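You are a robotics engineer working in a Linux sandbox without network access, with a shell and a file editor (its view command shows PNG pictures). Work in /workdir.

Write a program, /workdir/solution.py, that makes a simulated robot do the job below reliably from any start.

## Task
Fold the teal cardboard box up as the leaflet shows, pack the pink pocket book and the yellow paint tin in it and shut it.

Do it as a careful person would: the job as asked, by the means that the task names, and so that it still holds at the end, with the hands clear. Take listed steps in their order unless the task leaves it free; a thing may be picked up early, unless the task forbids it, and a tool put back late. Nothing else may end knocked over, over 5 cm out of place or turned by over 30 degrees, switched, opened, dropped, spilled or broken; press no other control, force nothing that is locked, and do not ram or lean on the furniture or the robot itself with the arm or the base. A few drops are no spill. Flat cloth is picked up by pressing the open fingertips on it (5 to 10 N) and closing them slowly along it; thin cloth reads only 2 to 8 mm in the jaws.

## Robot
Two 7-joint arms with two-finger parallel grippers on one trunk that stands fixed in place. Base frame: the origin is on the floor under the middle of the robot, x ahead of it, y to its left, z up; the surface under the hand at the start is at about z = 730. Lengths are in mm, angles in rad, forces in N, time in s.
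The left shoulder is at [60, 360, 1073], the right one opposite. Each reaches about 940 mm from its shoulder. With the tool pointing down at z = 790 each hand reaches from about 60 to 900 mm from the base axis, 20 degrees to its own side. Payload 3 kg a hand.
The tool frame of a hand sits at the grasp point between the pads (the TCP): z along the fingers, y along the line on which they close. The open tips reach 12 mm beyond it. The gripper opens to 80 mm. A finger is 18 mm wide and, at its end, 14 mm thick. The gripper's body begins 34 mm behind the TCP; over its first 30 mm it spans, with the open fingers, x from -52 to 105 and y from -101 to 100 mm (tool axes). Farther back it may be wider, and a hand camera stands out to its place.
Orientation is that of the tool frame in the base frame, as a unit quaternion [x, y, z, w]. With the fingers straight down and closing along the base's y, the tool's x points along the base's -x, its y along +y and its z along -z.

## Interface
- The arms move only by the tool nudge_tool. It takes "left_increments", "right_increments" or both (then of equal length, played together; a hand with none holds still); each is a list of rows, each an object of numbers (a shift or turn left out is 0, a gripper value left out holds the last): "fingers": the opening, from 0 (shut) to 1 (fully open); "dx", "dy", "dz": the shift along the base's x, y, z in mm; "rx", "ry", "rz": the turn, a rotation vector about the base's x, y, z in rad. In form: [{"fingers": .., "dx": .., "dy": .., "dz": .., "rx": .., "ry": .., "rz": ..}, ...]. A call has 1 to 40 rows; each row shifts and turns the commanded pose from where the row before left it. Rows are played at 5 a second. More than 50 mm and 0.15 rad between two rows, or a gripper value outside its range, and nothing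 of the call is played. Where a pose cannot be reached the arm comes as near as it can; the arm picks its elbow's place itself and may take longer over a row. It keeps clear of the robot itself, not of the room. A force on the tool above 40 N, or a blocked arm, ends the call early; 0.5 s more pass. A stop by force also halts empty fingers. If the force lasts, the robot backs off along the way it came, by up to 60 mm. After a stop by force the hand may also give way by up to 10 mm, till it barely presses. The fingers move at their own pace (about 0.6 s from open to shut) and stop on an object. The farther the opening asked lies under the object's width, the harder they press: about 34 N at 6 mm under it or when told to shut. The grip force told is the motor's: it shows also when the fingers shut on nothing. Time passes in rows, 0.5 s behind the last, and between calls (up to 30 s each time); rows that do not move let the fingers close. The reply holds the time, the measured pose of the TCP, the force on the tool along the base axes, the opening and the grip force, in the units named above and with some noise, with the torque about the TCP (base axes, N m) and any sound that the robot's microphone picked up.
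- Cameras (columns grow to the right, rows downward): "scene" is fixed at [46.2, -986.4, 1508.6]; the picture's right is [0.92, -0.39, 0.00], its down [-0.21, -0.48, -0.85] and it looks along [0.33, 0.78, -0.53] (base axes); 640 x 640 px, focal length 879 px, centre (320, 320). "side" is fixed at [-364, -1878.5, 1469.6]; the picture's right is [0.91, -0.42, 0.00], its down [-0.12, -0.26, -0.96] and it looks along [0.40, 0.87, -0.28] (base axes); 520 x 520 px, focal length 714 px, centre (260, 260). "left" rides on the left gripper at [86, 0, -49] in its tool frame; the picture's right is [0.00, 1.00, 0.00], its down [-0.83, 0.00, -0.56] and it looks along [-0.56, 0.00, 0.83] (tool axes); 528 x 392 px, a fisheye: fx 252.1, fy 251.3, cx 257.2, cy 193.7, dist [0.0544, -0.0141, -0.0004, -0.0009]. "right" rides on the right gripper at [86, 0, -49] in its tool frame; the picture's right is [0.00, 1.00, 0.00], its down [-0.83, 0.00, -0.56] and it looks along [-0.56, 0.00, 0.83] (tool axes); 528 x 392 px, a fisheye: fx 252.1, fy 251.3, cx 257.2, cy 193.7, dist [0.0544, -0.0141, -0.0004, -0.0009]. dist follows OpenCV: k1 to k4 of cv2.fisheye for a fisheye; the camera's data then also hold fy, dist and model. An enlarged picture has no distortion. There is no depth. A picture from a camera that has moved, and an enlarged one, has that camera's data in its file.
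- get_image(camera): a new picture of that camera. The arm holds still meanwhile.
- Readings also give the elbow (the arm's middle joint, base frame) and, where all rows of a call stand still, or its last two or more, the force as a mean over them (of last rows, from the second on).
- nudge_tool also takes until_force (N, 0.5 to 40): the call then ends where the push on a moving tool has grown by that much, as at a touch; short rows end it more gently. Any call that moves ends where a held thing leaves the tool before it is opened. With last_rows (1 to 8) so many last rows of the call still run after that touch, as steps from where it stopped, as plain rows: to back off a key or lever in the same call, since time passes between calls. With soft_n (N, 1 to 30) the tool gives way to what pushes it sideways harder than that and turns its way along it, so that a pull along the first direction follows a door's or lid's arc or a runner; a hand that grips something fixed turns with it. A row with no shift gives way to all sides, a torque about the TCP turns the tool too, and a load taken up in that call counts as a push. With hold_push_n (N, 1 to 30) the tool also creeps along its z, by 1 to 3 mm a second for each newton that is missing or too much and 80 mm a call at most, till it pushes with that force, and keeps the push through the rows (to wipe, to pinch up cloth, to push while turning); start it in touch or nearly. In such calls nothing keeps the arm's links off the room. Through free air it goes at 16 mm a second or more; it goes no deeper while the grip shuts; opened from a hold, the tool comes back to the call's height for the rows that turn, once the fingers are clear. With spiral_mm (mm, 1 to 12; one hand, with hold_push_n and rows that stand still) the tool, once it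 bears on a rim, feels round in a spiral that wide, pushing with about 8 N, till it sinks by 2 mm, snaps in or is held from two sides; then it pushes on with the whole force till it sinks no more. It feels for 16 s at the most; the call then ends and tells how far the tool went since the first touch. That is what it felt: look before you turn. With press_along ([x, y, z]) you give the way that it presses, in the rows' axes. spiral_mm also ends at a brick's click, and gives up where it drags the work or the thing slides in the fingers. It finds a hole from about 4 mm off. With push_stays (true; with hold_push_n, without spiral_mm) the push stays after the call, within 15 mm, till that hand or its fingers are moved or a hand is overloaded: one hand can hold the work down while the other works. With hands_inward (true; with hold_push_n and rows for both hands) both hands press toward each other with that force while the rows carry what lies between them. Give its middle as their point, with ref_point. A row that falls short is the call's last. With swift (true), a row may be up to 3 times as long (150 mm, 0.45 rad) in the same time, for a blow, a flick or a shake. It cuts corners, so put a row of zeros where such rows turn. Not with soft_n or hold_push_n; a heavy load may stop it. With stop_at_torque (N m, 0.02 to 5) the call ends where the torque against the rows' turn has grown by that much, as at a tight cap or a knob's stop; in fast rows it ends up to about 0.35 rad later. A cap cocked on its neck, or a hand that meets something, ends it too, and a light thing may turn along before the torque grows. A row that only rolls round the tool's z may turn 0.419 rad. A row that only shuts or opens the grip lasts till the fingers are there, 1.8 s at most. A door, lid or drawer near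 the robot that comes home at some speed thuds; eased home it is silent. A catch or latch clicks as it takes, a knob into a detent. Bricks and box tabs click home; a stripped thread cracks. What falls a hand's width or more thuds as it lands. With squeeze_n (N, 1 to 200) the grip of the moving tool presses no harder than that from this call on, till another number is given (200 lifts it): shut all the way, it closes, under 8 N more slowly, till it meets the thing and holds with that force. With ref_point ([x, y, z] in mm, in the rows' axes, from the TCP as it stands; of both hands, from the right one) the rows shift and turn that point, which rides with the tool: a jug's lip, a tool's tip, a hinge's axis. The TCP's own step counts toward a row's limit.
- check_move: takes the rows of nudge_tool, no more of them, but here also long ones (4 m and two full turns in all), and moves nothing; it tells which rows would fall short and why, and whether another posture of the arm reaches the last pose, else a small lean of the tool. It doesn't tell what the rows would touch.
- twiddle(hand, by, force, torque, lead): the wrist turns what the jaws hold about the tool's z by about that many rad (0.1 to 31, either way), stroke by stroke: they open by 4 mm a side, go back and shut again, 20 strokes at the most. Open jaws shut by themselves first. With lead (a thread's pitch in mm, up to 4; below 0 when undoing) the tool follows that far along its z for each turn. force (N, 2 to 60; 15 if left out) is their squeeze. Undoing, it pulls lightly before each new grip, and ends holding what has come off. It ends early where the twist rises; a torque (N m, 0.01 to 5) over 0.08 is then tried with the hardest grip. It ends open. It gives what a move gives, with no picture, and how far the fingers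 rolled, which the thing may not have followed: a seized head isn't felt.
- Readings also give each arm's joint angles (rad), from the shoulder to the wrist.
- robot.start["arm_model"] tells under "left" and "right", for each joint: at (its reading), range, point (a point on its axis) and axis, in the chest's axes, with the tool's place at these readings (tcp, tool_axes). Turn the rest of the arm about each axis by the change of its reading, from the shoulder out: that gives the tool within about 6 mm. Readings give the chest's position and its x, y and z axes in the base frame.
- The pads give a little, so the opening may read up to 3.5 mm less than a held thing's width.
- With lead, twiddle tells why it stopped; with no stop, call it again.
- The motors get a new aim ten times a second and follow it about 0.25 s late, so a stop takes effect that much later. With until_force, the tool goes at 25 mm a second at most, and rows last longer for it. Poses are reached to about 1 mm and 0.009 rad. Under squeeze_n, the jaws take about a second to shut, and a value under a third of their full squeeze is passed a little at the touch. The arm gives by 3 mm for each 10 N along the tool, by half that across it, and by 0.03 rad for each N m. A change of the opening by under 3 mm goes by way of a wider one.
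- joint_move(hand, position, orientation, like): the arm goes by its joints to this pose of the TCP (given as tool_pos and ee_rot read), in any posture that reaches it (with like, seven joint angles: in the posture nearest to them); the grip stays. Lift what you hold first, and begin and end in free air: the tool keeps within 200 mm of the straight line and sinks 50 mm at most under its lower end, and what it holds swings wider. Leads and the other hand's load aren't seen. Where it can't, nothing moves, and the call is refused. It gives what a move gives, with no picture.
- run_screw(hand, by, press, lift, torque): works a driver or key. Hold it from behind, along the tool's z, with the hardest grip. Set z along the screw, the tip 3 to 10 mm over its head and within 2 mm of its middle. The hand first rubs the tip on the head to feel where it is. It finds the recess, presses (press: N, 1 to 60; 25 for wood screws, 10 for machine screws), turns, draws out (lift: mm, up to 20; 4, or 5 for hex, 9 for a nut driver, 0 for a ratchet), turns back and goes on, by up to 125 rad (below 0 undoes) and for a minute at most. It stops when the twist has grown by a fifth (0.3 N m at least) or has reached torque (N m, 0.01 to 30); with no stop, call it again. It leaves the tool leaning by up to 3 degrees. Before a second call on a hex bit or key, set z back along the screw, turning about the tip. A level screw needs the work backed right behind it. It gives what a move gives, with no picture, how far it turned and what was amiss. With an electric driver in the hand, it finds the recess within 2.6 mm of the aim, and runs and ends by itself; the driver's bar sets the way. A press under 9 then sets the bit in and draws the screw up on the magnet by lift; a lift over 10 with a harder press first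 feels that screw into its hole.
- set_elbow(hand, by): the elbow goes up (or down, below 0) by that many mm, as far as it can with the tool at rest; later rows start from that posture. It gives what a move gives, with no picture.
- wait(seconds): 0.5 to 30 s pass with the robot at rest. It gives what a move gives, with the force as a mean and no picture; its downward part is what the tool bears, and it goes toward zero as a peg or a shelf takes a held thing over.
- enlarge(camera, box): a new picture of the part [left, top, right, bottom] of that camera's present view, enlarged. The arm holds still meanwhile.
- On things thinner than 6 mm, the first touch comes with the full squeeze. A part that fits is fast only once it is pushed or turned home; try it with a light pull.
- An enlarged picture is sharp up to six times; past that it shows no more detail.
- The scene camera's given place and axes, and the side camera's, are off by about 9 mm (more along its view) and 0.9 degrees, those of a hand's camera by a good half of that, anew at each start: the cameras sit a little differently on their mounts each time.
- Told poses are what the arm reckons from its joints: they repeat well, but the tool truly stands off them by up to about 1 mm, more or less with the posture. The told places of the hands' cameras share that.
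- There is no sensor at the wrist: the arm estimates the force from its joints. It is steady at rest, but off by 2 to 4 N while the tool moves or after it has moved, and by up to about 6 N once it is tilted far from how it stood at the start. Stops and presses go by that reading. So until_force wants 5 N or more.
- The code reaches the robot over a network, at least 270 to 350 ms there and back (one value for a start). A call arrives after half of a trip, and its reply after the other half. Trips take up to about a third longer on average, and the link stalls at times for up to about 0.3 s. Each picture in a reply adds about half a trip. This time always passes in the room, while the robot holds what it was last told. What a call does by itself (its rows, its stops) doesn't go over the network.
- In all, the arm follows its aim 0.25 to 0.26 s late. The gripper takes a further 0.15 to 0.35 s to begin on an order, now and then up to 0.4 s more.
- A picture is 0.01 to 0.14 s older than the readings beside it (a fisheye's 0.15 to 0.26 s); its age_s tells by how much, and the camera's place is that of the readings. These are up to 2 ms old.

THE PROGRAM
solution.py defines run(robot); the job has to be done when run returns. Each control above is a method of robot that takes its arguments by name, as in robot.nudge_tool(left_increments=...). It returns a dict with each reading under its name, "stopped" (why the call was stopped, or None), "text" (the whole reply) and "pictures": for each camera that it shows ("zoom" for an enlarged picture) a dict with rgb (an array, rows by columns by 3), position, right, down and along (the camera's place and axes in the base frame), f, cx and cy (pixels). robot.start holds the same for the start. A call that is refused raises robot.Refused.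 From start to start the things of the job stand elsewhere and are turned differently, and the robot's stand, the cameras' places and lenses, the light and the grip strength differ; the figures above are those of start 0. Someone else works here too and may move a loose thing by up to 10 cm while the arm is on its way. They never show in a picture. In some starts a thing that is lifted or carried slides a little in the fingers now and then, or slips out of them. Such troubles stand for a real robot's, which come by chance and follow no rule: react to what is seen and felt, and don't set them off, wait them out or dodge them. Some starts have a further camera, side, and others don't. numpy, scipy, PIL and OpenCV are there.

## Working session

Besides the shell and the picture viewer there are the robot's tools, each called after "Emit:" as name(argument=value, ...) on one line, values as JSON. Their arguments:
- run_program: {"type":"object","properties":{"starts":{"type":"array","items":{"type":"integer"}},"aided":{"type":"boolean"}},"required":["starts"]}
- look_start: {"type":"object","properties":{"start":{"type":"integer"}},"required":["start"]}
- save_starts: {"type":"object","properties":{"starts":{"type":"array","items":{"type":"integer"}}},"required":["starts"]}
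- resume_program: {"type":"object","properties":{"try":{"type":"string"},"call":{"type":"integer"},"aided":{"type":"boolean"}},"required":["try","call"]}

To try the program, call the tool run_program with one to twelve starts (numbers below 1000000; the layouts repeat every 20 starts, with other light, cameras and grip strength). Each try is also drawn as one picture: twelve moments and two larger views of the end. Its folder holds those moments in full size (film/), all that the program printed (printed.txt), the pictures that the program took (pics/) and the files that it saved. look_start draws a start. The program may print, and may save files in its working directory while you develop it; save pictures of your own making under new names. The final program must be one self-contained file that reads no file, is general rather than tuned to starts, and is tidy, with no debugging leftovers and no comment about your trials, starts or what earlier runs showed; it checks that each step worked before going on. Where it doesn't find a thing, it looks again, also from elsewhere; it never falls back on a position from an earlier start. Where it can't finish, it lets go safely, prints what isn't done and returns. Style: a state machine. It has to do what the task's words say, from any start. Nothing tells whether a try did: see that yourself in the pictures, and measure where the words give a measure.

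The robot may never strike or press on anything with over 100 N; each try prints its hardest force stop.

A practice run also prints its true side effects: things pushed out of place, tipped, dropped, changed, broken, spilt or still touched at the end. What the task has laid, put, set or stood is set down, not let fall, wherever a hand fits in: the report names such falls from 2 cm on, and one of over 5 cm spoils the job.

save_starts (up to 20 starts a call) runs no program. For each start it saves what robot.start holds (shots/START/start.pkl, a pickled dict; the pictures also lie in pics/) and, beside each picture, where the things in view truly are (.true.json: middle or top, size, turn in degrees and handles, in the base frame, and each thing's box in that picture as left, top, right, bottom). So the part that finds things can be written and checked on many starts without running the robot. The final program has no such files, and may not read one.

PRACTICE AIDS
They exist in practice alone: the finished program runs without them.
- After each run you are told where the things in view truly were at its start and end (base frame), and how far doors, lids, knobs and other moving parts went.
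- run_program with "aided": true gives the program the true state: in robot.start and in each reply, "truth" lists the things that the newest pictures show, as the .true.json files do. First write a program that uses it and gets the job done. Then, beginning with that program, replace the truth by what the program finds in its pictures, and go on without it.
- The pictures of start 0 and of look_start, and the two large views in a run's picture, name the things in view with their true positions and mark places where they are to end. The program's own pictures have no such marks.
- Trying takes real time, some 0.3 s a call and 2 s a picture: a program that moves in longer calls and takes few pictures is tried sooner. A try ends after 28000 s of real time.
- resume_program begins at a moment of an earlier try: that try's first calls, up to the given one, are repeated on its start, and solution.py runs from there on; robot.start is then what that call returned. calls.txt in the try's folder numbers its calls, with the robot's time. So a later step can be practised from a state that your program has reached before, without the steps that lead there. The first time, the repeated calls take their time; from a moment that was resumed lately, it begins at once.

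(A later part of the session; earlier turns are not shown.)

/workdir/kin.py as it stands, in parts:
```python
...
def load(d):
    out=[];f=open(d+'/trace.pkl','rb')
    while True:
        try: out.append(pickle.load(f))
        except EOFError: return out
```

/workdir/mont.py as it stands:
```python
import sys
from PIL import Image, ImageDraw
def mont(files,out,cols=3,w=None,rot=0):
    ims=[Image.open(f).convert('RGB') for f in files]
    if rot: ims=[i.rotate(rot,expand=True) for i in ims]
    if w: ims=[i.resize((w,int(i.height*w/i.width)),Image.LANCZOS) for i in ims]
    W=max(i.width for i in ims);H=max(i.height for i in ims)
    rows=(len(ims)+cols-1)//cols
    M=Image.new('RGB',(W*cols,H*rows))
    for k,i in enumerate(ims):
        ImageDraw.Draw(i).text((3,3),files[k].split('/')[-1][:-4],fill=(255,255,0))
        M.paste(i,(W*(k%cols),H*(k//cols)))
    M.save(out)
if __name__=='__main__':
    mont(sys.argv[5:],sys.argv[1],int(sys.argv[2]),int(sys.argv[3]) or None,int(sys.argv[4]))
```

```bash
cd /workdir; ls; cat src/xlib.py; cat src/e2.py; cat last.sh; cat kin.py
```

```text
kin.py
last.sh
mont.py
pics
runs
shots
solution.py
src
start0
tmp
import numpy as np, pickle, time
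from scipy.spatial.transform import Rotation as Rot
from PIL import Image
LOG=open('log.txt','w');TRACE=open('trace.pkl','wb')
def log(*a):
    print(*a,file=LOG,flush=True)
np.set_printoptions(precision=1,suppress=True,linewidth=200)
def V(*a): return np.array(a,float)
def unit(v): v=np.array(v,float); return v/np.linalg.norm(v)
def rot(axis,deg): return Rot.from_rotvec(unit(axis)*np.radians(deg)).as_matrix()
X,Y,Z=np.eye(3)
def tool(cam_deg,pitch=0,roll=0):
    """fingers down, camera toward azimuth cam_deg; pitch>0 raises the camera; roll about camera direction"""
    x=V(np.cos(np.radians(cam_deg)),np.sin(np.radians(cam_deg)),0);z=-Z;y=np.cross(z,x)
    R=np.stack([x,y,z],1)
    return rot(x,roll)@rot(y,pitch)@R
class Rig:
    def __init__(s,robot):
        s.robot=robot;s.r=robot.start;s.T={};s.n=0
        s.cmd={h:s.meas(h) for h in('left','right')}
        s.note(s.r)
    def meas(s,h): return V(*s.r[h+'_tool_pos']),Rot.from_quat(s.r[h+'_ee_rot']).as_matrix()
    def sync(s,*hs):
        for h in hs or('left','right'): s.cmd[h]=s.meas(h)
    def force(s,h): return V(*s.r[h+'_force'])
    def note(s,r):
        s.r={**s.r,**r}
        s.fresh=set()
        for t in r.get('truth',[]):
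            n=t['name'].replace('teal cardboard box','').strip() or 'box'
            s.T[n]=t;s.fresh.add(n)
    def call(s,name,**k):
        r=getattr(s.robot,name)(**k);s.n+=1;s.note(r)
        pickle.dump((name,k,{a:b for a,b in r.items() if a!='pictures'}),TRACE);TRACE.flush()
        return r
    def angles(s):
        o=[]
        for n in sorted(s.fresh):
            t=s.T[n]
            if 'now' in t and abs(t['now'])>0.5: o.append('%s=%.0f'%(''.join(w[0] for w in n.split()),t['now']))
        b=s.T['box']
        return 'box %s y%.0f t%.0f '%(V(*b['centre']).astype(int),b['yaw'],b['tilt'])+' '.join(o)
    def show(s,tag,hands=('left','right')):
        o='%d %s:'%(s.n,tag)
        for h in hands:
            o+=' %s e%s F%s w%.1f'%(h[0],s.meas(h)[0]-s.cmd[h][0],s.force(h),s.r[h+'_width'])
        ex=[l for l in s.r['text'].split('\n') if not l.startswith(('left_','right_','left joints','right joints','clock','chest','head','stops so','hardest','taken'))]
        log(o,'|',s.angles(),*ex)
    def play(s,paths,**kw):
        """paths: hand -> list of (p,R,width or None), one per row"""
        n=max(len(p) for p in paths.values())
        for i in range(0,n,40):
            args={}
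            for h,P in paths.items():
                P=list(P)+[P[-1]]*(n-len(P));rows=[]
                p0,R0=s.cmd[h]
                for p,R,w in P[i:i+40]:
                    d=p-p0;rv=Rot.from_matrix(R@R0.T).as_rotvec()
                    row=dict(zip(('dx','dy','dz','rx','ry','rz'),map(float,[*d,*rv])))
                    if w is not None: row['fingers']=float(np.clip(w/80,0,1))
                    rows.append(row);p0,R0=p,R
                args[h+'_increments']=rows;s.cmd[h]=(p0,R0)
            r=s.call('nudge_tool',**args,**kw)
            if r['stopped'] or 'short' in r['text']:
                for h in paths: s.cmd[h]=s.meas(h)
                break
        return r
    def line(s,a,b,w=None,step=40,turn=.13):
        rv=Rot.from_matrix(b[1]@a[1].T).as_rotvec()
        n=max(1,int(np.ceil(max(np.linalg.norm(b[0]-a[0])/step,np.linalg.norm(rv)/turn))))
        return [(a[0]+(b[0]-a[0])*k/n,Rot.from_rotvec(rv*k/n).as_matrix()@a[1],w) for k in range(1,n+1)]
    def go(s,step=40,turn=.13,opts={},**hands):
        paths={}
        for h,W in hands.items():
            a=s.cmd[h];P=[]
            if isinstance(W,tuple): W=[W]
            for wp in W:
                b=(wp[0],wp[1] if len(wp)>1 and wp[1] is not None else a[1])
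                P+=s.line(a,b,wp[2] if len(wp)>2 else None,step,turn);a=b
            paths[h]=P
        return s.play(paths,**opts)
    def boxframe(s):
        b=s.T['box'];c=V(*b['centre']);c[2]=730
        return c,rot(Z,b['yaw'])
    def snap(s,tag,cam='scene',at=None,half=150):
        if at is None: p=s.call('get_image',camera=cam)['pictures'][cam]
        else:
            c=s.cams[cam];d=at-c['position'];z=d@c['along']
            u=d@c['right']/z*c['f']+c['cx'];v=d@c['down']/z*c['f']+c['cy'];k=half*c['f']/z
            W=c['rgb'].shape[1]
            u=np.clip(u,k,W-k);v=np.clip(v,k,W-k)
            p=s.call('enlarge',camera=cam,box=[int(u-k),int(v-k),int(u+k),int(v+k)])['pictures']['zoom']
        Image.fromarray(p['rgb']).save('s%03d_%s.png'%(s.n,tag))
        return p
class Frame:
    def __init__(s,c,R): s.c,s.R=c,R
    def pt(s,*p): return s.c+s.R@V(*p)
    def pose(s,p,R,w=None,ref=(0,0,12)):
        Rw=s.R@R
        return (s.c+s.R@V(*p)-Rw@V(*ref),Rw,w)
def cs(d): return np.cos(np.radians(d))
def sn(d): return np.sin(np.radians(d))
def run(robot):
    g=Rig(robot)
    B=Frame(*g.boxframe())
    RL=tool(90,-22);RR=tool(-90,-22);ref=(0,-13.2,11.3)
    def rep(t):
        p,R=g.meas('right')
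        log(g.n,t,'%s ls %.1f'%(B.R.T@(p+R@V(*ref)-B.c),g.T['left side']['now']),'F',g.force('right'),g.T['box']['centre'][0],g.T['box']['tilt'],g.r['stopped'] or '','short' in g.r['text'] or '')
        if g.r['stopped']: raise SystemExit
    y=-18
    g.go(left=(g.cmd['left'][0]+Z*30,),right=B.pose((-130,-55,60),RR,0,ref))
    g.sync()
    g.go(left=B.pose((70,18,30),RL,0),right=B.pose((-130,y,60),RR,0,ref))
    g.go(left=B.pose((70,18,10),RL,0),right=B.pose((-134,y,12),RR,0,ref),step=15);rep('near')
    g.go(left=B.pose((70,18,1),RL,0),step=1.5);rep('hold');log(g.force('left'))
    log(g.r['left_joint angles'],g.r['right_joint angles'])
    def at(a,r=33):
        # finger corner on the outer face
        if a<107: return B.pose((-81.5-48*cs(a)-1.5-3.5,y,max(5,48*sn(a)-12)),RR,0,ref)
        return B.pose((-81.5-36*cs(a)-1.5*sn(a),y,1.5+36*sn(a)-1.5*cs(a)+3),RR,0,ref)
    for top,hold in((90,0),(90,0),(90,20),(120,0),(150,0),(175,0),(175,10)):
        a0=g.T['left side']['now']-10
        g.go(right=[at(a) for a in np.linspace(a0,top,12)]);rep('top')
        if hold: g.call('wait',seconds=hold);rep('held')
        g.go(right=[at(a) for a in np.linspace(top,top*.4-5,12)]);rep('back')
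    for k in(3,30,30):
        g.call('wait',seconds=k);rep('wait')
#!/bin/bash
# shows the log of the newest run and builds a montage of its snaps
cd /workdir; D=$(ls -d runs/* | tail -1); echo $D; cut -c1-${W:-230} $D/log.txt | tr -s ' '
ls $D/s[0-9]*.png >/dev/null 2>&1 && python3 mont.py tmp/a.png ${1:-3} ${2:-450} 0 $D/s[0-9]*.png
import numpy as np,pickle
from scipy.spatial.transform import Rotation as Rot
np.set_printoptions(precision=2,suppress=True,linewidth=200)
A=[0,0,0,82.5,-82.5,0,88];D=[333,0,316,0,384,0,0];AL=np.array([0,-1,1,1,-1,1,1])*np.pi/2
LO=np.array([-2.862,-1.728,-2.862,.105,-2.862,-.576,-3.648]);HI=np.array([2.862,1.728,2.862,3.037,2.862,3.124,2.077])
def std(h,q):
    s=1 if h=='right' else -1
    return np.array([s*q[0],q[1],s*q[2],-q[3],s*q[4],np.pi-q[5],s*q[6]])
def frames(h,q):
    T=np.eye(4);T[:3,3]=(60,-360 if h=='right' else 360,740);out=[]
    for a,d,al,t in zip(A,D,AL,std(h,q)):
        ca,sa,c,s=np.cos(al),np.sin(al),np.cos(t),np.sin(t)
        T=T@np.array([[c,-s,0,a],[s*ca,c*ca,-sa,-d*sa],[s*sa,c*sa,ca,d*ca],[0,0,0,1]]);out.append(T)
    out.append(T@np.array([[-1,0,0,0],[0,-1,0,0],[0,0,1,207],[0,0,0,1.]]))
    return out
def ik(h,q,p,R,it=30,W=np.ones(7)):
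    q=np.array(q,float);s=1 if h=='right' else -1;sg=np.array([s,1,s,-1,s,-1,s])
    for _ in range(it):
        F=frames(h,q);T=F[-1]
        e=np.r_[(p-T[:3,3])/1000,Rot.from_matrix(R@T[:3,:3].T).as_rotvec()]
        if np.abs(e).max()<1e-4:break
        J=np.array([np.r_[np.cross(f[:3,2],T[:3,3]-f[:3,3])/1000,f[:3,2]] for f in F[:7]]).T*sg*W
        q=np.clip(q+W*(J.T@np.linalg.solve(J@J.T+1e-5*np.eye(6),e)),LO,HI)
    return q,np.abs(e).max()
def load(d):
    out=[];f=open(d+'/trace.pkl','rb')
    while True:
        try: out.append(pickle.load(f))
        except EOFError: return out
```

View /workdir/start0/pics/000_scene.png

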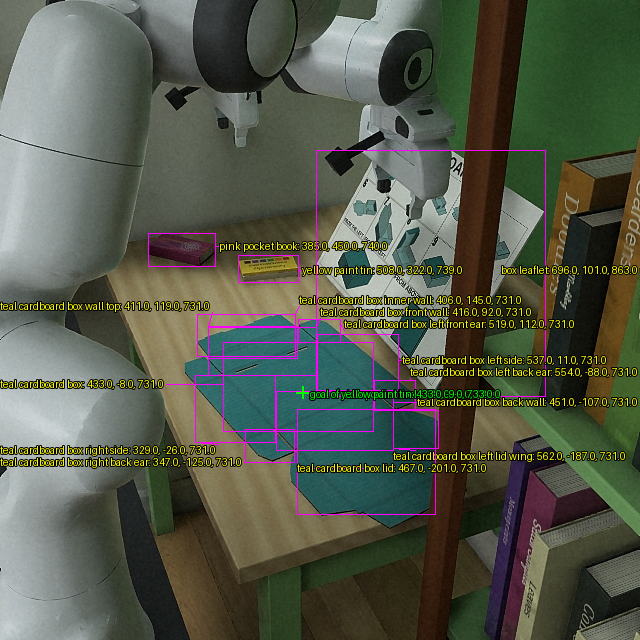

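```bash
cd /workdir; ls tmp pics runs runs/001* runs/001*/pics | head -100; python3 - <<'E'
import json,glob,numpy as np
for s in range(20):
    T={}
    for f in glob.glob(f'shots/{s}/pics/*.true.json')+glob.glob(f'shots/{s}/*.true.json'):
        d=json.load(open(f))
        L=d if isinstance(d,list) else d.get('things',d.get('truth'))
        for t in L: T[t['name']]=t
    b=T.get('teal cardboard box');l=T.get('box leaflet');k=T.get('pink pocket book');n=T.get('yellow paint tin')
    f=lambda t:'%4d %4d %4d'%(t['centre'][0],t['centre'][1],t['yaw']) if t else '   -    -    -'
    print('%2d box'%s,f(b),'| leaf',f(l),'| book',f(k),'| tin',f(n),[x for x in T if 'teal' not in x and x not in('box leaflet','pink pocket book','yellow paint tin') and 'goal' not in x])
E
```

```text
pics:

runs:
002_start12
003_start0
004_start6
005_start6
006_start6
007_start6
008_start6
009_start6
010_start16
011_start16
012_start16
013_start16
014_start16
015_start16
016_start16

tmp:
a.png
b.png
geo.py
m0.png
m12.png
m18.png
m6.png
rect.png
rect.py
rect0.png
sil.py
summ.py
top.py
 0 box  433   -8 -170 | leaf  696  101  -89 | book  385  450  -47 | tin  508  322  170 []
 1 box  443  -55   10 | leaf    -    -    - | book  558  314  -97 | tin  429  437 -118 []
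 2 box  547   40  147 | leaf    -    -    - | book  461  437  124 | tin  500  274   35 []
 3 box  469   57 -166 | leaf  742  148  -94 | book  351  377  121 | tin  537  371  111 []
 4 box  544  -13   39 | leaf    -    -    - | book  524  367  -94 | tin  712  424  138 []
 5 box  523  -18   24 | leaf    -    -    - | book  474  348 -152 | tin  503  467  -58 []
 6 box  429  -12    5 | leaf  724  101  -90 | book  390  406  140 | tin  521  395  -83 []
 7 box  417  -25   -1 | leaf    -    -    - | book  344  416 -120 | tin  488  416   17 []
 8 box  478  -91   -5 | leaf    -    -    - | book  467  407  -69 | tin  599  356  105 []
 9 box  587   21  134 | leaf    -    -    - | book  443  374 -128 | tin  608  332   35 []
10 box  473    3   16 | leaf  731   35  -94 | book  328  425 -173 | tin  672  416  107 []
11 box  476  -94   -7 | leaf  785   35  -80 | book  380  308   -3 | tin  417  420   97 ['brown sample album']
12 box  368   -9  -19 | leaf  667  -14  -95 | book  385  350  110 | tin  609  325 -107 []
13 box  618  -23   44 | leaf    -    -    - | book  724  362  -19 | tin  605  468  167 []
14 box  379  -26    4 | leaf  657  141  -76 | book  283  337  177 | tin  506  461   80 []
15 box  454   91 -168 | leaf    -    -    - | book  503  390  -37 | tin  690  389 -134 []
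16 box  464  -48    3 | leaf  810  -33  -80 | book  451  388   88 | tin  569  335  -33 []
17 box  579  -40   24 | leaf    -    -    - | book  538  355  -80 | tin  667  391 -125 []
18 box  411   -2   20 | leaf  712   35  -82 | book  339  469 -156 | tin  547  434  108 []
19 box  581   10 -173 | leaf    -    -    - | book  504  386  -94 | tin  447  254   91 []ls: cannot access 'runs/001*': No such file or directory
ls: cannot access 'runs/001*/pics': No such file or directory
```

```bash
cd /workdir; ls -la runs/002* runs/002*/pics runs/003* runs/003*/pics | head -100; cat shots/6/pics/000_scene.true.json 2>/dev/null | head -c 3000; ls shots/6 shots/6/pics
```

```text
runs/002_start12:
total 1460
drwxr-xr-x  4 agent agent   4096 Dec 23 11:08 .
drwxr-xr-x 17 agent agent   4096 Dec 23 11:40 ..
-rw-r--r--  1 agent agent     37 Jan  1  1970 calls.txt
drwxr-xr-x  2 agent agent   4096 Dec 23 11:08 film
-rw-r--r--  1 agent agent 832657 Jan  1  1970 film.png
drwxr-xr-x  2 agent agent   4096 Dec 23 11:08 pics
-rw-r--r--  1 agent agent   7444 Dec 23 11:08 printed.txt
-rw-r--r--  1 agent agent 625197 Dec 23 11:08 sc.png
-rw-r--r--  1 agent agent    468 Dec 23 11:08 solution.py

runs/002_start12/pics:
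total 2208
drwxr-xr-x 2 agent agent   4096 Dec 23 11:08 .
drwxr-xr-x 4 agent agent   4096 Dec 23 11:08 ..
-rw-r--r-- 1 agent agent    273 Jan  1  1970 000_left.json
-rw-r--r-- 1 agent agent 269022 Jan  1  1970 000_left.png
-rw-r--r-- 1 agent agent    272 Jan  1  1970 000_right.json
-rw-r--r-- 1 agent agent 264011 Jan  1  1970 000_right.png
-rw-r--r-- 1 agent agent    194 Jan  1  1970 000_scene.json
-rw-r--r-- 1 agent agent 670874 Jan  1  1970 000_scene.png
-rw-r--r-- 1 agent agent    197 Jan  1  1970 000_side.json
-rw-r--r-- 1 agent agent 349906 Jan  1  1970 000_side.png
-rw-r--r-- 1 agent agent    194 Jan  1  1970 002_scene.json
-rw-r--r-- 1 agent agent 670821 Jan  1  1970 002_scene.png

runs/003_start0:
total 7264
drwxr-xr-x  4 agent agent    4096 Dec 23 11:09 .
drwxr-xr-x 17 agent agent    4096 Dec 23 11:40 ..
-rw-r--r--  1 agent agent     297 Jan  1  1970 calls.txt
drwxr-xr-x  2 agent agent    4096 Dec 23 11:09 film
-rw-r--r--  1 agent agent  926266 Jan  1  1970 film.png
-rw-r--r--  1 agent agent 6479587 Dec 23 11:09 out.pkl
drwxr-xr-x  2 agent agent    4096 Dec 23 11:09 pics
-rw-r--r--  1 agent agent      46 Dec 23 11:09 printed.txt
-rw-r--r--  1 agent agent     907 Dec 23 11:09 solution.py

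runs/003_start0/pics:
total 5948
drwxr-xr-x 2 agent agent   4096 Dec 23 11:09 .
drwxr-xr-x 4 agent agent   4096 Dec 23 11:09 ..
-rw-r--r-- 1 agent agent    271 Jan  1  1970 000_left.json
-rw-r--r-- 1 agent agent 251792 Jan  1  1970 000_left.png
-rw-r--r-- 1 agent agent    271 Jan  1  1970 000_right.json
-rw-r--r-- 1 agent agent 249451 Jan  1  1970 000_right.png
-rw-r--r-- 1 agent agent    195 Jan  1  1970 000_scene.json
-rw-r--r-- 1 agent agent 672569 Jan  1  1970 000_scene.png
-rw-r--r-- 1 agent agent    198 Jan  1  1970 000_side.json
-rw-r--r-- 1 agent agent 438904 Jan  1  1970 000_side.png
-rw-r--r-- 1 agent agent    269 Jan  1  1970 002_right.json
-rw-r--r-- 1 agent agent 243342 Jan  1  1970 002_right.png
-rw-r--r-- 1 agent agent    191 Jan  1  1970 003_zoom.json
-rw-r--r-- 1 agent agent 315051 Jan  1  1970 003_zoom.png
-rw-r--r-- 1 agent agent    192 Jan  1  1970 004_zoom.json
-rw-r--r-- 1 agent agent 302063 Jan  1  1970 004_zoom.png
-rw-r--r-- 1 agent agent    193 Jan  1  1970 005_zoom.json
-rw-r--r-- 1 agent agent 310235 Jan  1  1970 005_zoom.png
-rw-r--r-- 1 agent agent    192 Jan  1  1970 006_zoom.json
-rw-r--r-- 1 agent agent 318847 Jan  1  1970 006_zoom.png
-rw-r--r-- 1 agent agent    193 Jan  1  1970 007_zoom.json
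-rw-r--r-- 1 agent agent 296466 Jan  1  1970 007_zoom.png
-rw-r--r-- 1 agent agent    192 Jan  1  1970 009_zoom.json
-rw-r--r-- 1 agent agent 303707 Jan  1  1970 009_zoom.png
-rw-r--r-- 1 agent agent    263 Jan  1  1970 011_right.json
-rw-r--r-- 1 agent agent 240717 Jan  1  1970 011_right.png
-rw-r--r-- 1 agent agent    187 Jan  1  1970 012_zoom.json
-rw-r--r-- 1 agent agent 306422 Jan  1  1970 012_zoom.png
-rw-r--r-- 1 agent agent    185 Jan  1  1970 013_zoom.json
-rw-r--r-- 1 agent agent 279433 Jan  1  1970 013_zoom.png
-rw-r--r-- 1 agent agent    187 Jan  1  1970 015_zoom.json
-rw-r--r-- 1 agent agent 282669 Jan  1  1970 015_zoom.png
-rw-r--r-- 1 agent agent    187 Jan  1  1970 016_zoom.json
-rw-r--r-- 1 agent agent 276318 Jan  1  1970 016_zoom.png
-rw-r--r-- 1 agent agent    187 Jan  1  1970 017_zoom.json
-rw-r--r-- 1 agent agent 280430 Jan  1  1970 017_zoom.png
-rw-r--r-- 1 agent agent    187 Jan  1  1970 018_zoom.json
-rw-r--r-- 1 agent agent 284968 Jan  1  1970 018_zoom.png
-rw-r--r-- 1 agent agent    188 Jan  1  1970 019_zoom.json
-rw-r--r-- 1 agent agent 311385 Jan  1  1970 019_zoom.png
{"time_s": 0.0, "things": [{"name": "teal cardboard box", "centre": [429.0, -12.0, 731.0], "size": [163.0, 153.0, 3.0], "yaw": 5.0, "tilt": 0, "foot_top_z": [730.0, 733.0], "box": [267, 395, 441, 526]}, {"name": "pink pocket book", "centre": [390.0, 406.0, 740.0], "size": [110.0, 54.0, 21.0], "yaw": 140.0, "tilt": 0, "foot_top_z": [730.0, 751.0], "box": [221, 235, 297, 279]}, {"name": "teal cardboard box inside", "top": [429.0, -11.0, 733.0], "size": [136.0, 116.0], "yaw": 5.0}, {"name": "yellow paint tin", "centre": [521.0, 395.0, 739.0], "size": [100.0, 48.0, 19.0], "yaw": -83.0, "tilt": 0, "foot_top_z": [730.0, 749.0], "box": [316, 228, 365, 273]}, {"name": "teal cardboard box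 lid flap", "centre": [404.0, 274.0, 731.0], "handles": [[403.0, 286.0, 731.0]], "moves": "turns", "axis": [1.0, 0.09, 0.0], "pivot": [405.0, 254.0, 731.0], "now": 0.0, "shut_open": [90.0, 0.0], "box": [239, 294, 333, 327]}, {"name": "box leaflet", "centre": [724.0, 101.0, 863.0], "size": [420.0, 193.0, 265.0], "yaw": -90.0, "tilt": 0, "foot_top_z": [730.0, 995.0], "box": [419, 118, 640, 474]}, {"name": "teal cardboard box right side", "centre": [534.0, -3.0, 731.0], "moves": "turns", "axis": [0.09, -1.0, 0.0], "pivot": [510.0, -5.0, 731.0], "now": -0.0, "shut_open": [90.0, 0.0], "box": [390, 388, 477, 486]}, {"name": "teal cardboard box right back ear", "centre": [525.0, 97.0, 731.0], "handles": [[519.0, 117.0, 731.0]], "moves": "turns", "axis": [1.0, 0.09, 0.0], "pivot": [528.0, 70.0, 731.0], "now": 0.0, "shut_open": [90.0, 0.0], "box": [376, 362, 422, 396]}, {"name": "teal cardboard box right lid wing", "centre": [506.0, 195.0, 731.0], "handles": [[519.0, 207.0, 731.0]], "moves": "turns", "axis": [0.09, -1.0, 0.0], "pivot": [488.0, 190.0, 731.0], "now": 0.0, "shut_open": [90.0, 0.0], "box": [339, 310, 385, 368]}, {"name": "teal cardboard box right front ear", "centre": [543.0, -105.0, 731.0], "handles": [[541.0, -128.0, 731.0]], "moves": "turns", "axis": [-1.0, -0.09, 0.0], "pivot": [541.0, -76.0, 731.0], "now": -0.0, "shut_open": [90.0, 0.0], "box": [442, 475, 493, 528]}, {"name": "teal cardboard box back wall", "centre": [420.0, 88.0, 731.0], "moves": "turns", "axis": [1.0, 0.09, 0.0], "pivot": [422.0, 64.0, 731.0], "now": -0.0, "shut_open": [90.0, 0.0], "box": [258, 370, 389, 424]}, {"name": "teal cardboard box lid", "centre": [412.0, 183.0, 731.0], "moves": "turns", "axis": [1.0, 0.09, 0.0], "pivot": [418.0, 112.0, 731.0], "now": 0.0, "shut_open": [90.0, 0.0], "box":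 [235, 307, 372, 396]}, {"name": "teal cardboard box front wall", "centre": [438.0, -113.0, 731.0], "moves": "turns", "axis": [-1.0, -0.09, 0.0], "pivot": [436.0, -89.0, 731.0], "now": -0.0, "shut_open": [90.0, 0.0], "box": [304, 487, 461, 565]}, {"name": "teal cardboard box wall top", "centre": [440.0, -140.0, 731.0], "moves": "turns", "axis": [-1.0, -0.09, 0.0], "pivot": [440.0, -136.0, 731.0], "now": -0.0, "shut_open": [90.0, 0.0], "box": [321, 522, 460, 568]}, {"name": "teal cardboard box inner wallshots/6:
pics
start.pkl

shots/6/pics:
000_left.json
000_left.png
000_left.true.json
000_right.json
000_right.png
000_right.true.json
000_scene.json
000_scene.png
000_scene.true.json
000_side.json
000_side.png
000_side.true.json
```

```bash
cd /workdir; python3 mont.py tmp/a.png 4 400 0 runs/003_start0/pics/0{02_right,03_zoom,04_zoom,05_zoom,06_zoom,07_zoom,11_right,12_zoom,13_zoom,15_zoom,16_zoom,17_zoom}.png
```

```text
(no output)
```

View /workdir/tmp/a.png

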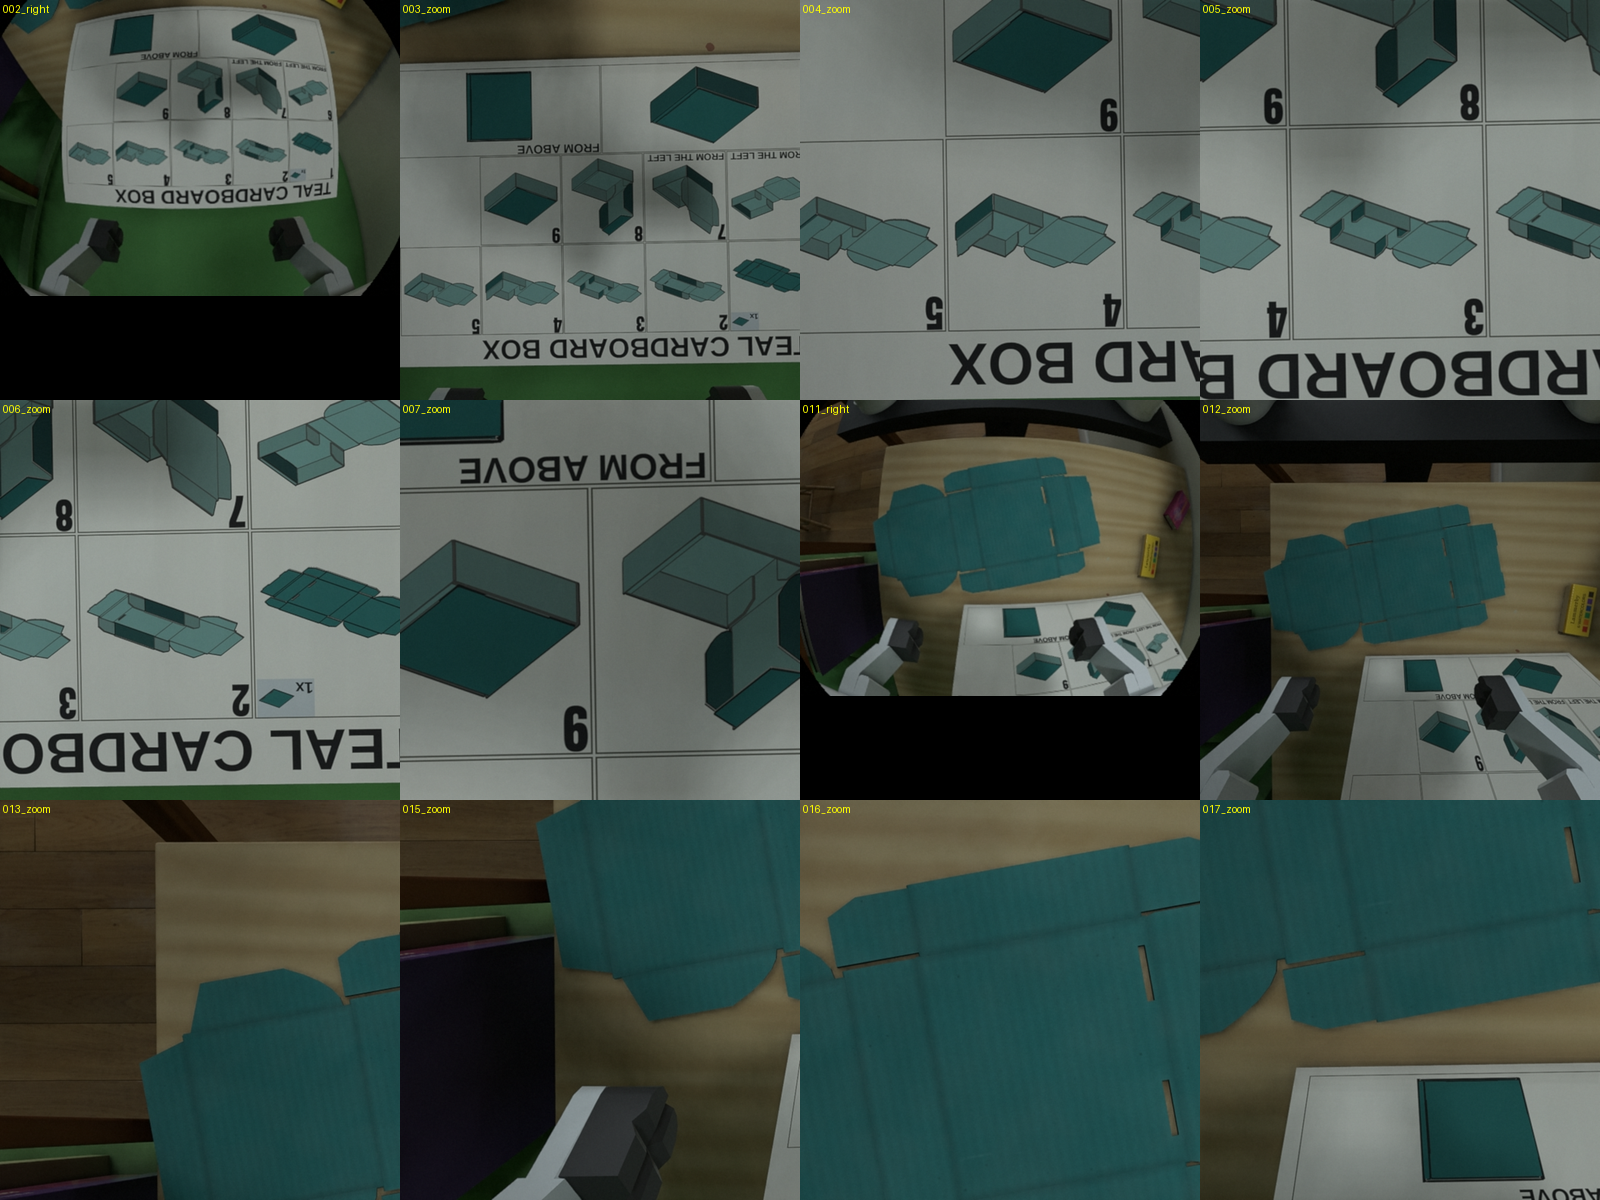

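```bash
cd /workdir; cat > src/ylib.py <<'E'
import numpy as np, pickle, time
from scipy.spatial.transform import Rotation as Rot
from PIL import Image
LOG=open('log.txt','w');TRACE=open('trace.pkl','wb')
def log(*a):
    print(*a,file=LOG,flush=True)
np.set_printoptions(precision=1,suppress=True,linewidth=200)
def V(*a): return np.array(a,float)
def unit(v): v=np.array(v,float); return v/np.linalg.norm(v)
def rot(axis,deg): return Rot.from_rotvec(unit(axis)*np.radians(deg)).as_matrix()
def cs(d): return np.cos(np.radians(d))
def sn(d): return np.sin(np.radians(d))
X,Y,Z=np.eye(3)
TIP=12.2
def aim(cam,lx=0,ly=0):
    """fingers down, camera toward azimuth cam; body leaning lx deg toward +x and ly deg toward +y (roll first, then pitch about the closing line)"""
    x=V(cs(cam),sn(cam),0);z=-Z;y=np.cross(z,x)
    l=V(lx,ly,0)
    return rot(np.cross(Z,y),l@y)@rot(np.cross(Z,x),l@x)@np.stack([x,y,z],1)
def pad(R,w,side):
    """lowest corner of the pad on that side (work-frame direction)"""
    return V(-8.3*np.clip(R[2,0]*20,-1,1),np.sign(R[:,1]@side)*w/2,TIP)
def low(R):
    return V(-8.3*np.clip(R[2,0]*20,-1,1),0,TIP)
def P(at,R,w=None,ref=None):
    ref=low(R) if ref is None else V(*ref)
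    return (V(*at)-R@ref,R,w)
class Rig:
    """hands are 'f' (front wall's side) and 'b' (lid's side); poses in the box frame"""
    def __init__(s,robot):
        s.robot=robot;s.r=robot.start;s.T={};s.n=0;s.t0=time.time()
        s.note(s.r);s.locate()
        s.cmd={};s.sync()
        s.cams=dict(robot.start.get('pictures') or {})
    def locate(s):
        b=s.T['box'];c=V(*b['centre']);yaw=b['yaw']
        M={'left side':(-81.5,0),'right side':(81.5,0),'front wall':(0,-76.6),'back wall':(0,76.7)}
        if abs(s.T.get('back wall',{}).get('now',9))<1: 
            M['lid']=(0,124.6)
            if abs(s.T.get('lid',{}).get('now',9))<1: M['lid flap']=(0,267.6)
        if abs(s.T.get('front wall',{}).get('now',9))<1: M['wall top']=(0,-124.6);M['inner wall']=(0,-131.3)
        a=[0j]+[complex(*M[k]) for k in M if k in s.fresh];q=[complex(*c[:2])]+[complex(*s.T[k]['pivot'][:2]) for k in M if k in s.fresh]
        a=np.array(a);q=np.array(q)
        e=np.sum((q-q.mean())*np.conj(a-a.mean()))+3000*np.exp(1j*np.radians(yaw));e/=abs(e);o=q.mean()-e*a.mean()
        yaw=np.degrees(np.angle(e))
        s.c=V(o.real,o.imag,730);s.flip=abs(yaw)>90
        s.R=rot(Z,yaw)@np.diag([-1 if s.flip else 1,1,1]);s.M=np.diag([1,-1 if s.flip else 1,1])
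        s.H={'f':'left','b':'right'} if s.flip else {'f':'right','b':'left'}
    def base(s,h): h=s.H[h];return V(*s.r[h+'_tool_pos']),Rot.from_quat(s.r[h+'_ee_rot']).as_matrix()
    def inbox(s,p,R): return s.R.T@(p-s.c),s.R.T@R@s.M
    def meas(s,h): return s.inbox(*s.base(h))
    def at(s,h): return s.inbox(*s.cmd[h])
    def point(s,h,ref): p,R=s.meas(h);return p+R@V(*ref)
    def sync(s,*hs):
        for h in hs or 'fb': s.cmd[h]=s.base(h)
    def force(s,h): return s.R.T@V(*s.r[s.H[h]+'_force'])
    def width(s,h): return s.r[s.H[h]+'_width']
    def a(s,n): return s.T[n]['now']
    def note(s,r):
        s.r={**s.r,**r}
        s.fresh=set()
        for t in r.get('truth',[]):
            n=t['name'].replace('teal cardboard box','').strip() or 'box'
            s.T[n]=t;s.fresh.add(n)
    def call(s,name,**k):
        r=getattr(s.robot,name)(**k);s.n+=1;s.note(r)
        pickle.dump((name,k,{a:b for a,b in r.items() if a!='pictures'}),TRACE);TRACE.flush()
        return r
    def angles(s):
        o=[]
        for n in sorted(s.fresh):
            t=s.T[n]
            if 'now' in t and abs(t['now'])>0.5: o.append('%s=%.0f'%(''.join(w[0] for w in n.split()),t['now']))
        b=s.T['box']
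        return 'box %s y%.0f t%.0f '%(np.round(s.R.T@(V(*b['centre'])-s.c)).astype(int),b['yaw'],b['tilt'])+' '.join(o)
    def show(s,tag,hands='fb'):
        o='%d %s:'%(s.n,tag)
        for h in hands:
            o+=' %s e%s F%s w%.1f'%(h,s.meas(h)[0]-s.at(h)[0],np.round(s.force(h)).astype(int),s.width(h))
        ex=[l for l in s.r['text'].split('\n') if not l.startswith(('left_','right_','left joints','right joints','clock','chest','head','stops so','hardest','taken'))]
        log(o,'|',s.angles(),*ex)
    def play(s,paths,**kw):
        n=max(len(p) for p in paths.values())
        for i in range(0,n,40):
            args={}
            for h,Q in paths.items():
                Q=list(Q)+[Q[-1]]*(n-len(Q));rows=[]
                p0,R0=s.cmd[h]
                for p,R,w in Q[i:i+40]:
                    p=s.c+s.R@p;R=s.R@R@s.M
                    d=p-p0;rv=Rot.from_matrix(R@R0.T).as_rotvec()
                    row=dict(zip(('dx','dy','dz','rx','ry','rz'),map(float,[*d,*rv])))
                    if w is not None: row['fingers']=float(np.clip(w/80,0,1))
                    rows.append(row);p0,R0=p,R
                args[s.H[h]+'_increments']=rows;s.cmd[h]=(p0,R0)
            r=s.call('nudge_tool',**args,**kw)
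            if r['stopped'] or 'short' in r['text']:
                s.show('STOP');s.sync()
                if 'until_force' not in kw: raise SystemExit
                break
        return r
    def line(s,a,b,w=None,step=40,turn=.13):
        rv=Rot.from_matrix(b[1]@a[1].T).as_rotvec()
        n=max(1,int(np.ceil(max(np.linalg.norm(b[0]-a[0])/step,np.linalg.norm(rv)/turn))))
        return [(a[0]+(b[0]-a[0])*k/n,Rot.from_rotvec(rv*k/n).as_matrix()@a[1],w) for k in range(1,n+1)]
    def go(s,f=None,b=None,step=40,turn=.13,**opts):
        paths={}
        for h,W in(('f',f),('b',b)):
            if W is None: continue
            a=s.at(h);Q=[]
            if isinstance(W,tuple): W=[W]
            st=step
            for wp in W:
                if np.isscalar(wp): st=wp;continue
                Q+=s.line(a,wp,wp[2],st,turn);a=wp
            paths[h]=Q
        return s.play(paths,**opts)
    def up(s,h,d=(0,0,60),w=None):
        p,R=s.at(h);return (p+V(*d),R,w)
    def wait(s,t): s.call('wait',seconds=t)
    def snap(s,tag,cam='scene',at=(0,0,20),half=150):
        if at is None: p=s.call('get_image',camera=s.H.get(cam,cam))['pictures'][s.H.get(cam,cam)]
        else:
            if cam not in s.cams: s.cams[cam]=s.call('get_image',camera=cam)['pictures'][cam]
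            c=s.cams[cam];d=s.c+s.R@V(*at)-c['position'];z=d@c['along']
            u=d@c['right']/z*c['f']+c['cx'];v=d@c['down']/z*c['f']+c['cy'];k=half*c['f']/z
            W=c['rgb'].shape[1]
            u=np.clip(u,k,W-k);v=np.clip(v,k,W-k)
            p=s.call('enlarge',camera=cam,box=[int(u-k),int(v-k),int(u+k),int(v+k)])['pictures']['zoom']
        Image.fromarray(p['rgb']).save('s%03d_%s.png'%(s.n,tag))
        return p
E
cat > src/e3.py <<'E'
def run(robot):
    g=Rig(robot)
    RH=aim(90,0,22)
    g.go(b=P((20,120,200),RH,80),f=P((-90,-60,200),aim(-90,0,-15),80))
    for s,name in((-1,'left side'),(1,'right side')):
        g.locate()
        R=aim(-90,3*s,-15);ref=pad(R,80,s*X);y=-22
        g.go(b=[P((-20*s,25,80),RH,80),15,P((-20*s,25,10),RH,80),2,P((-20*s,25,-3),RH,80)],
             f=[P((136*s,y,80),R,80,ref),15,P((136*s,y,7),R,80,ref),2,P((136*s,y,-1),R,80,ref)]);g.show('down')
        z0=g.point('f',ref)[2];log('z0',z0)
        g.go(f=[P((135*s,y,z0-.3),R,80,ref),P((127.5*s,y,z0-.3),R,80,ref)],step=1.5);g.show('edge')
        e=abs(g.point('f',ref)[0]);log('edge',e)
        def arc(a,pre=1.3):
            return P((s*(e-48+(48-pre)*cs(a)+1.5*sn(a)),y,z0+48*sn(a)-14*np.clip((a-20)/50,0,1)),R,80,ref)
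        for a0,a1 in((0,6),(6,12),(12,24),(24,50),(50,90)):
            g.go(f=[arc(a) for a in np.arange(a0+2,a1+1,2)]);g.show('arc%d'%a1)
        if g.a(name)<70: return
        hx=s*(e-48)
        g.go(f=[P((hx+s*1.5,y,32),R,w,pad(R,max(w,3),s*X)) for w in(70,60,50,40,30,20,10,0,0,0)]);g.show('grip')
        g.go(b=[10,g.up('b',(0,0,20)),40,g.up('b',(0,120,120))]);g.show('free')
        p0,R0=g.at('f');h=V(hx,0,1.5)
        def roll(a,w=0):
            Q=rot(Y,-s*(a-87));return (h+Q@(p0-h),Q@R0,w)
        for hold in ((0,30,30,30,30,30) if s<0 else (90,)):
            g.go(f=[roll(a) for a in np.linspace(90,120,8)]);g.show('rolled','f');log(g.r['right_torque'])
            t=time.time()
            for k in range(0,hold,30): g.wait(30)
            log('waited',time.time()-t,g.r['right_torque'],g.a(name),g.r['clock'])
            if hold==0: g.snap('rolled')
            g.go(f=[roll(a) for a in np.linspace(120,87,6)]+[roll(87,w) for w in(10,20,30,40,50,50,50)]);g.show('open','f')
            if s<0: g.go(f=[roll(87,w) for w in(40,30,20,10,0,0)])
        g.go(f=[roll(87,50)]*3)
        g.go(f=g.up('f'));g.show('end')
    g.snap('end')
E
cat src/ylib.py src/e3.py > solution.py
```

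```text
(no output)
```

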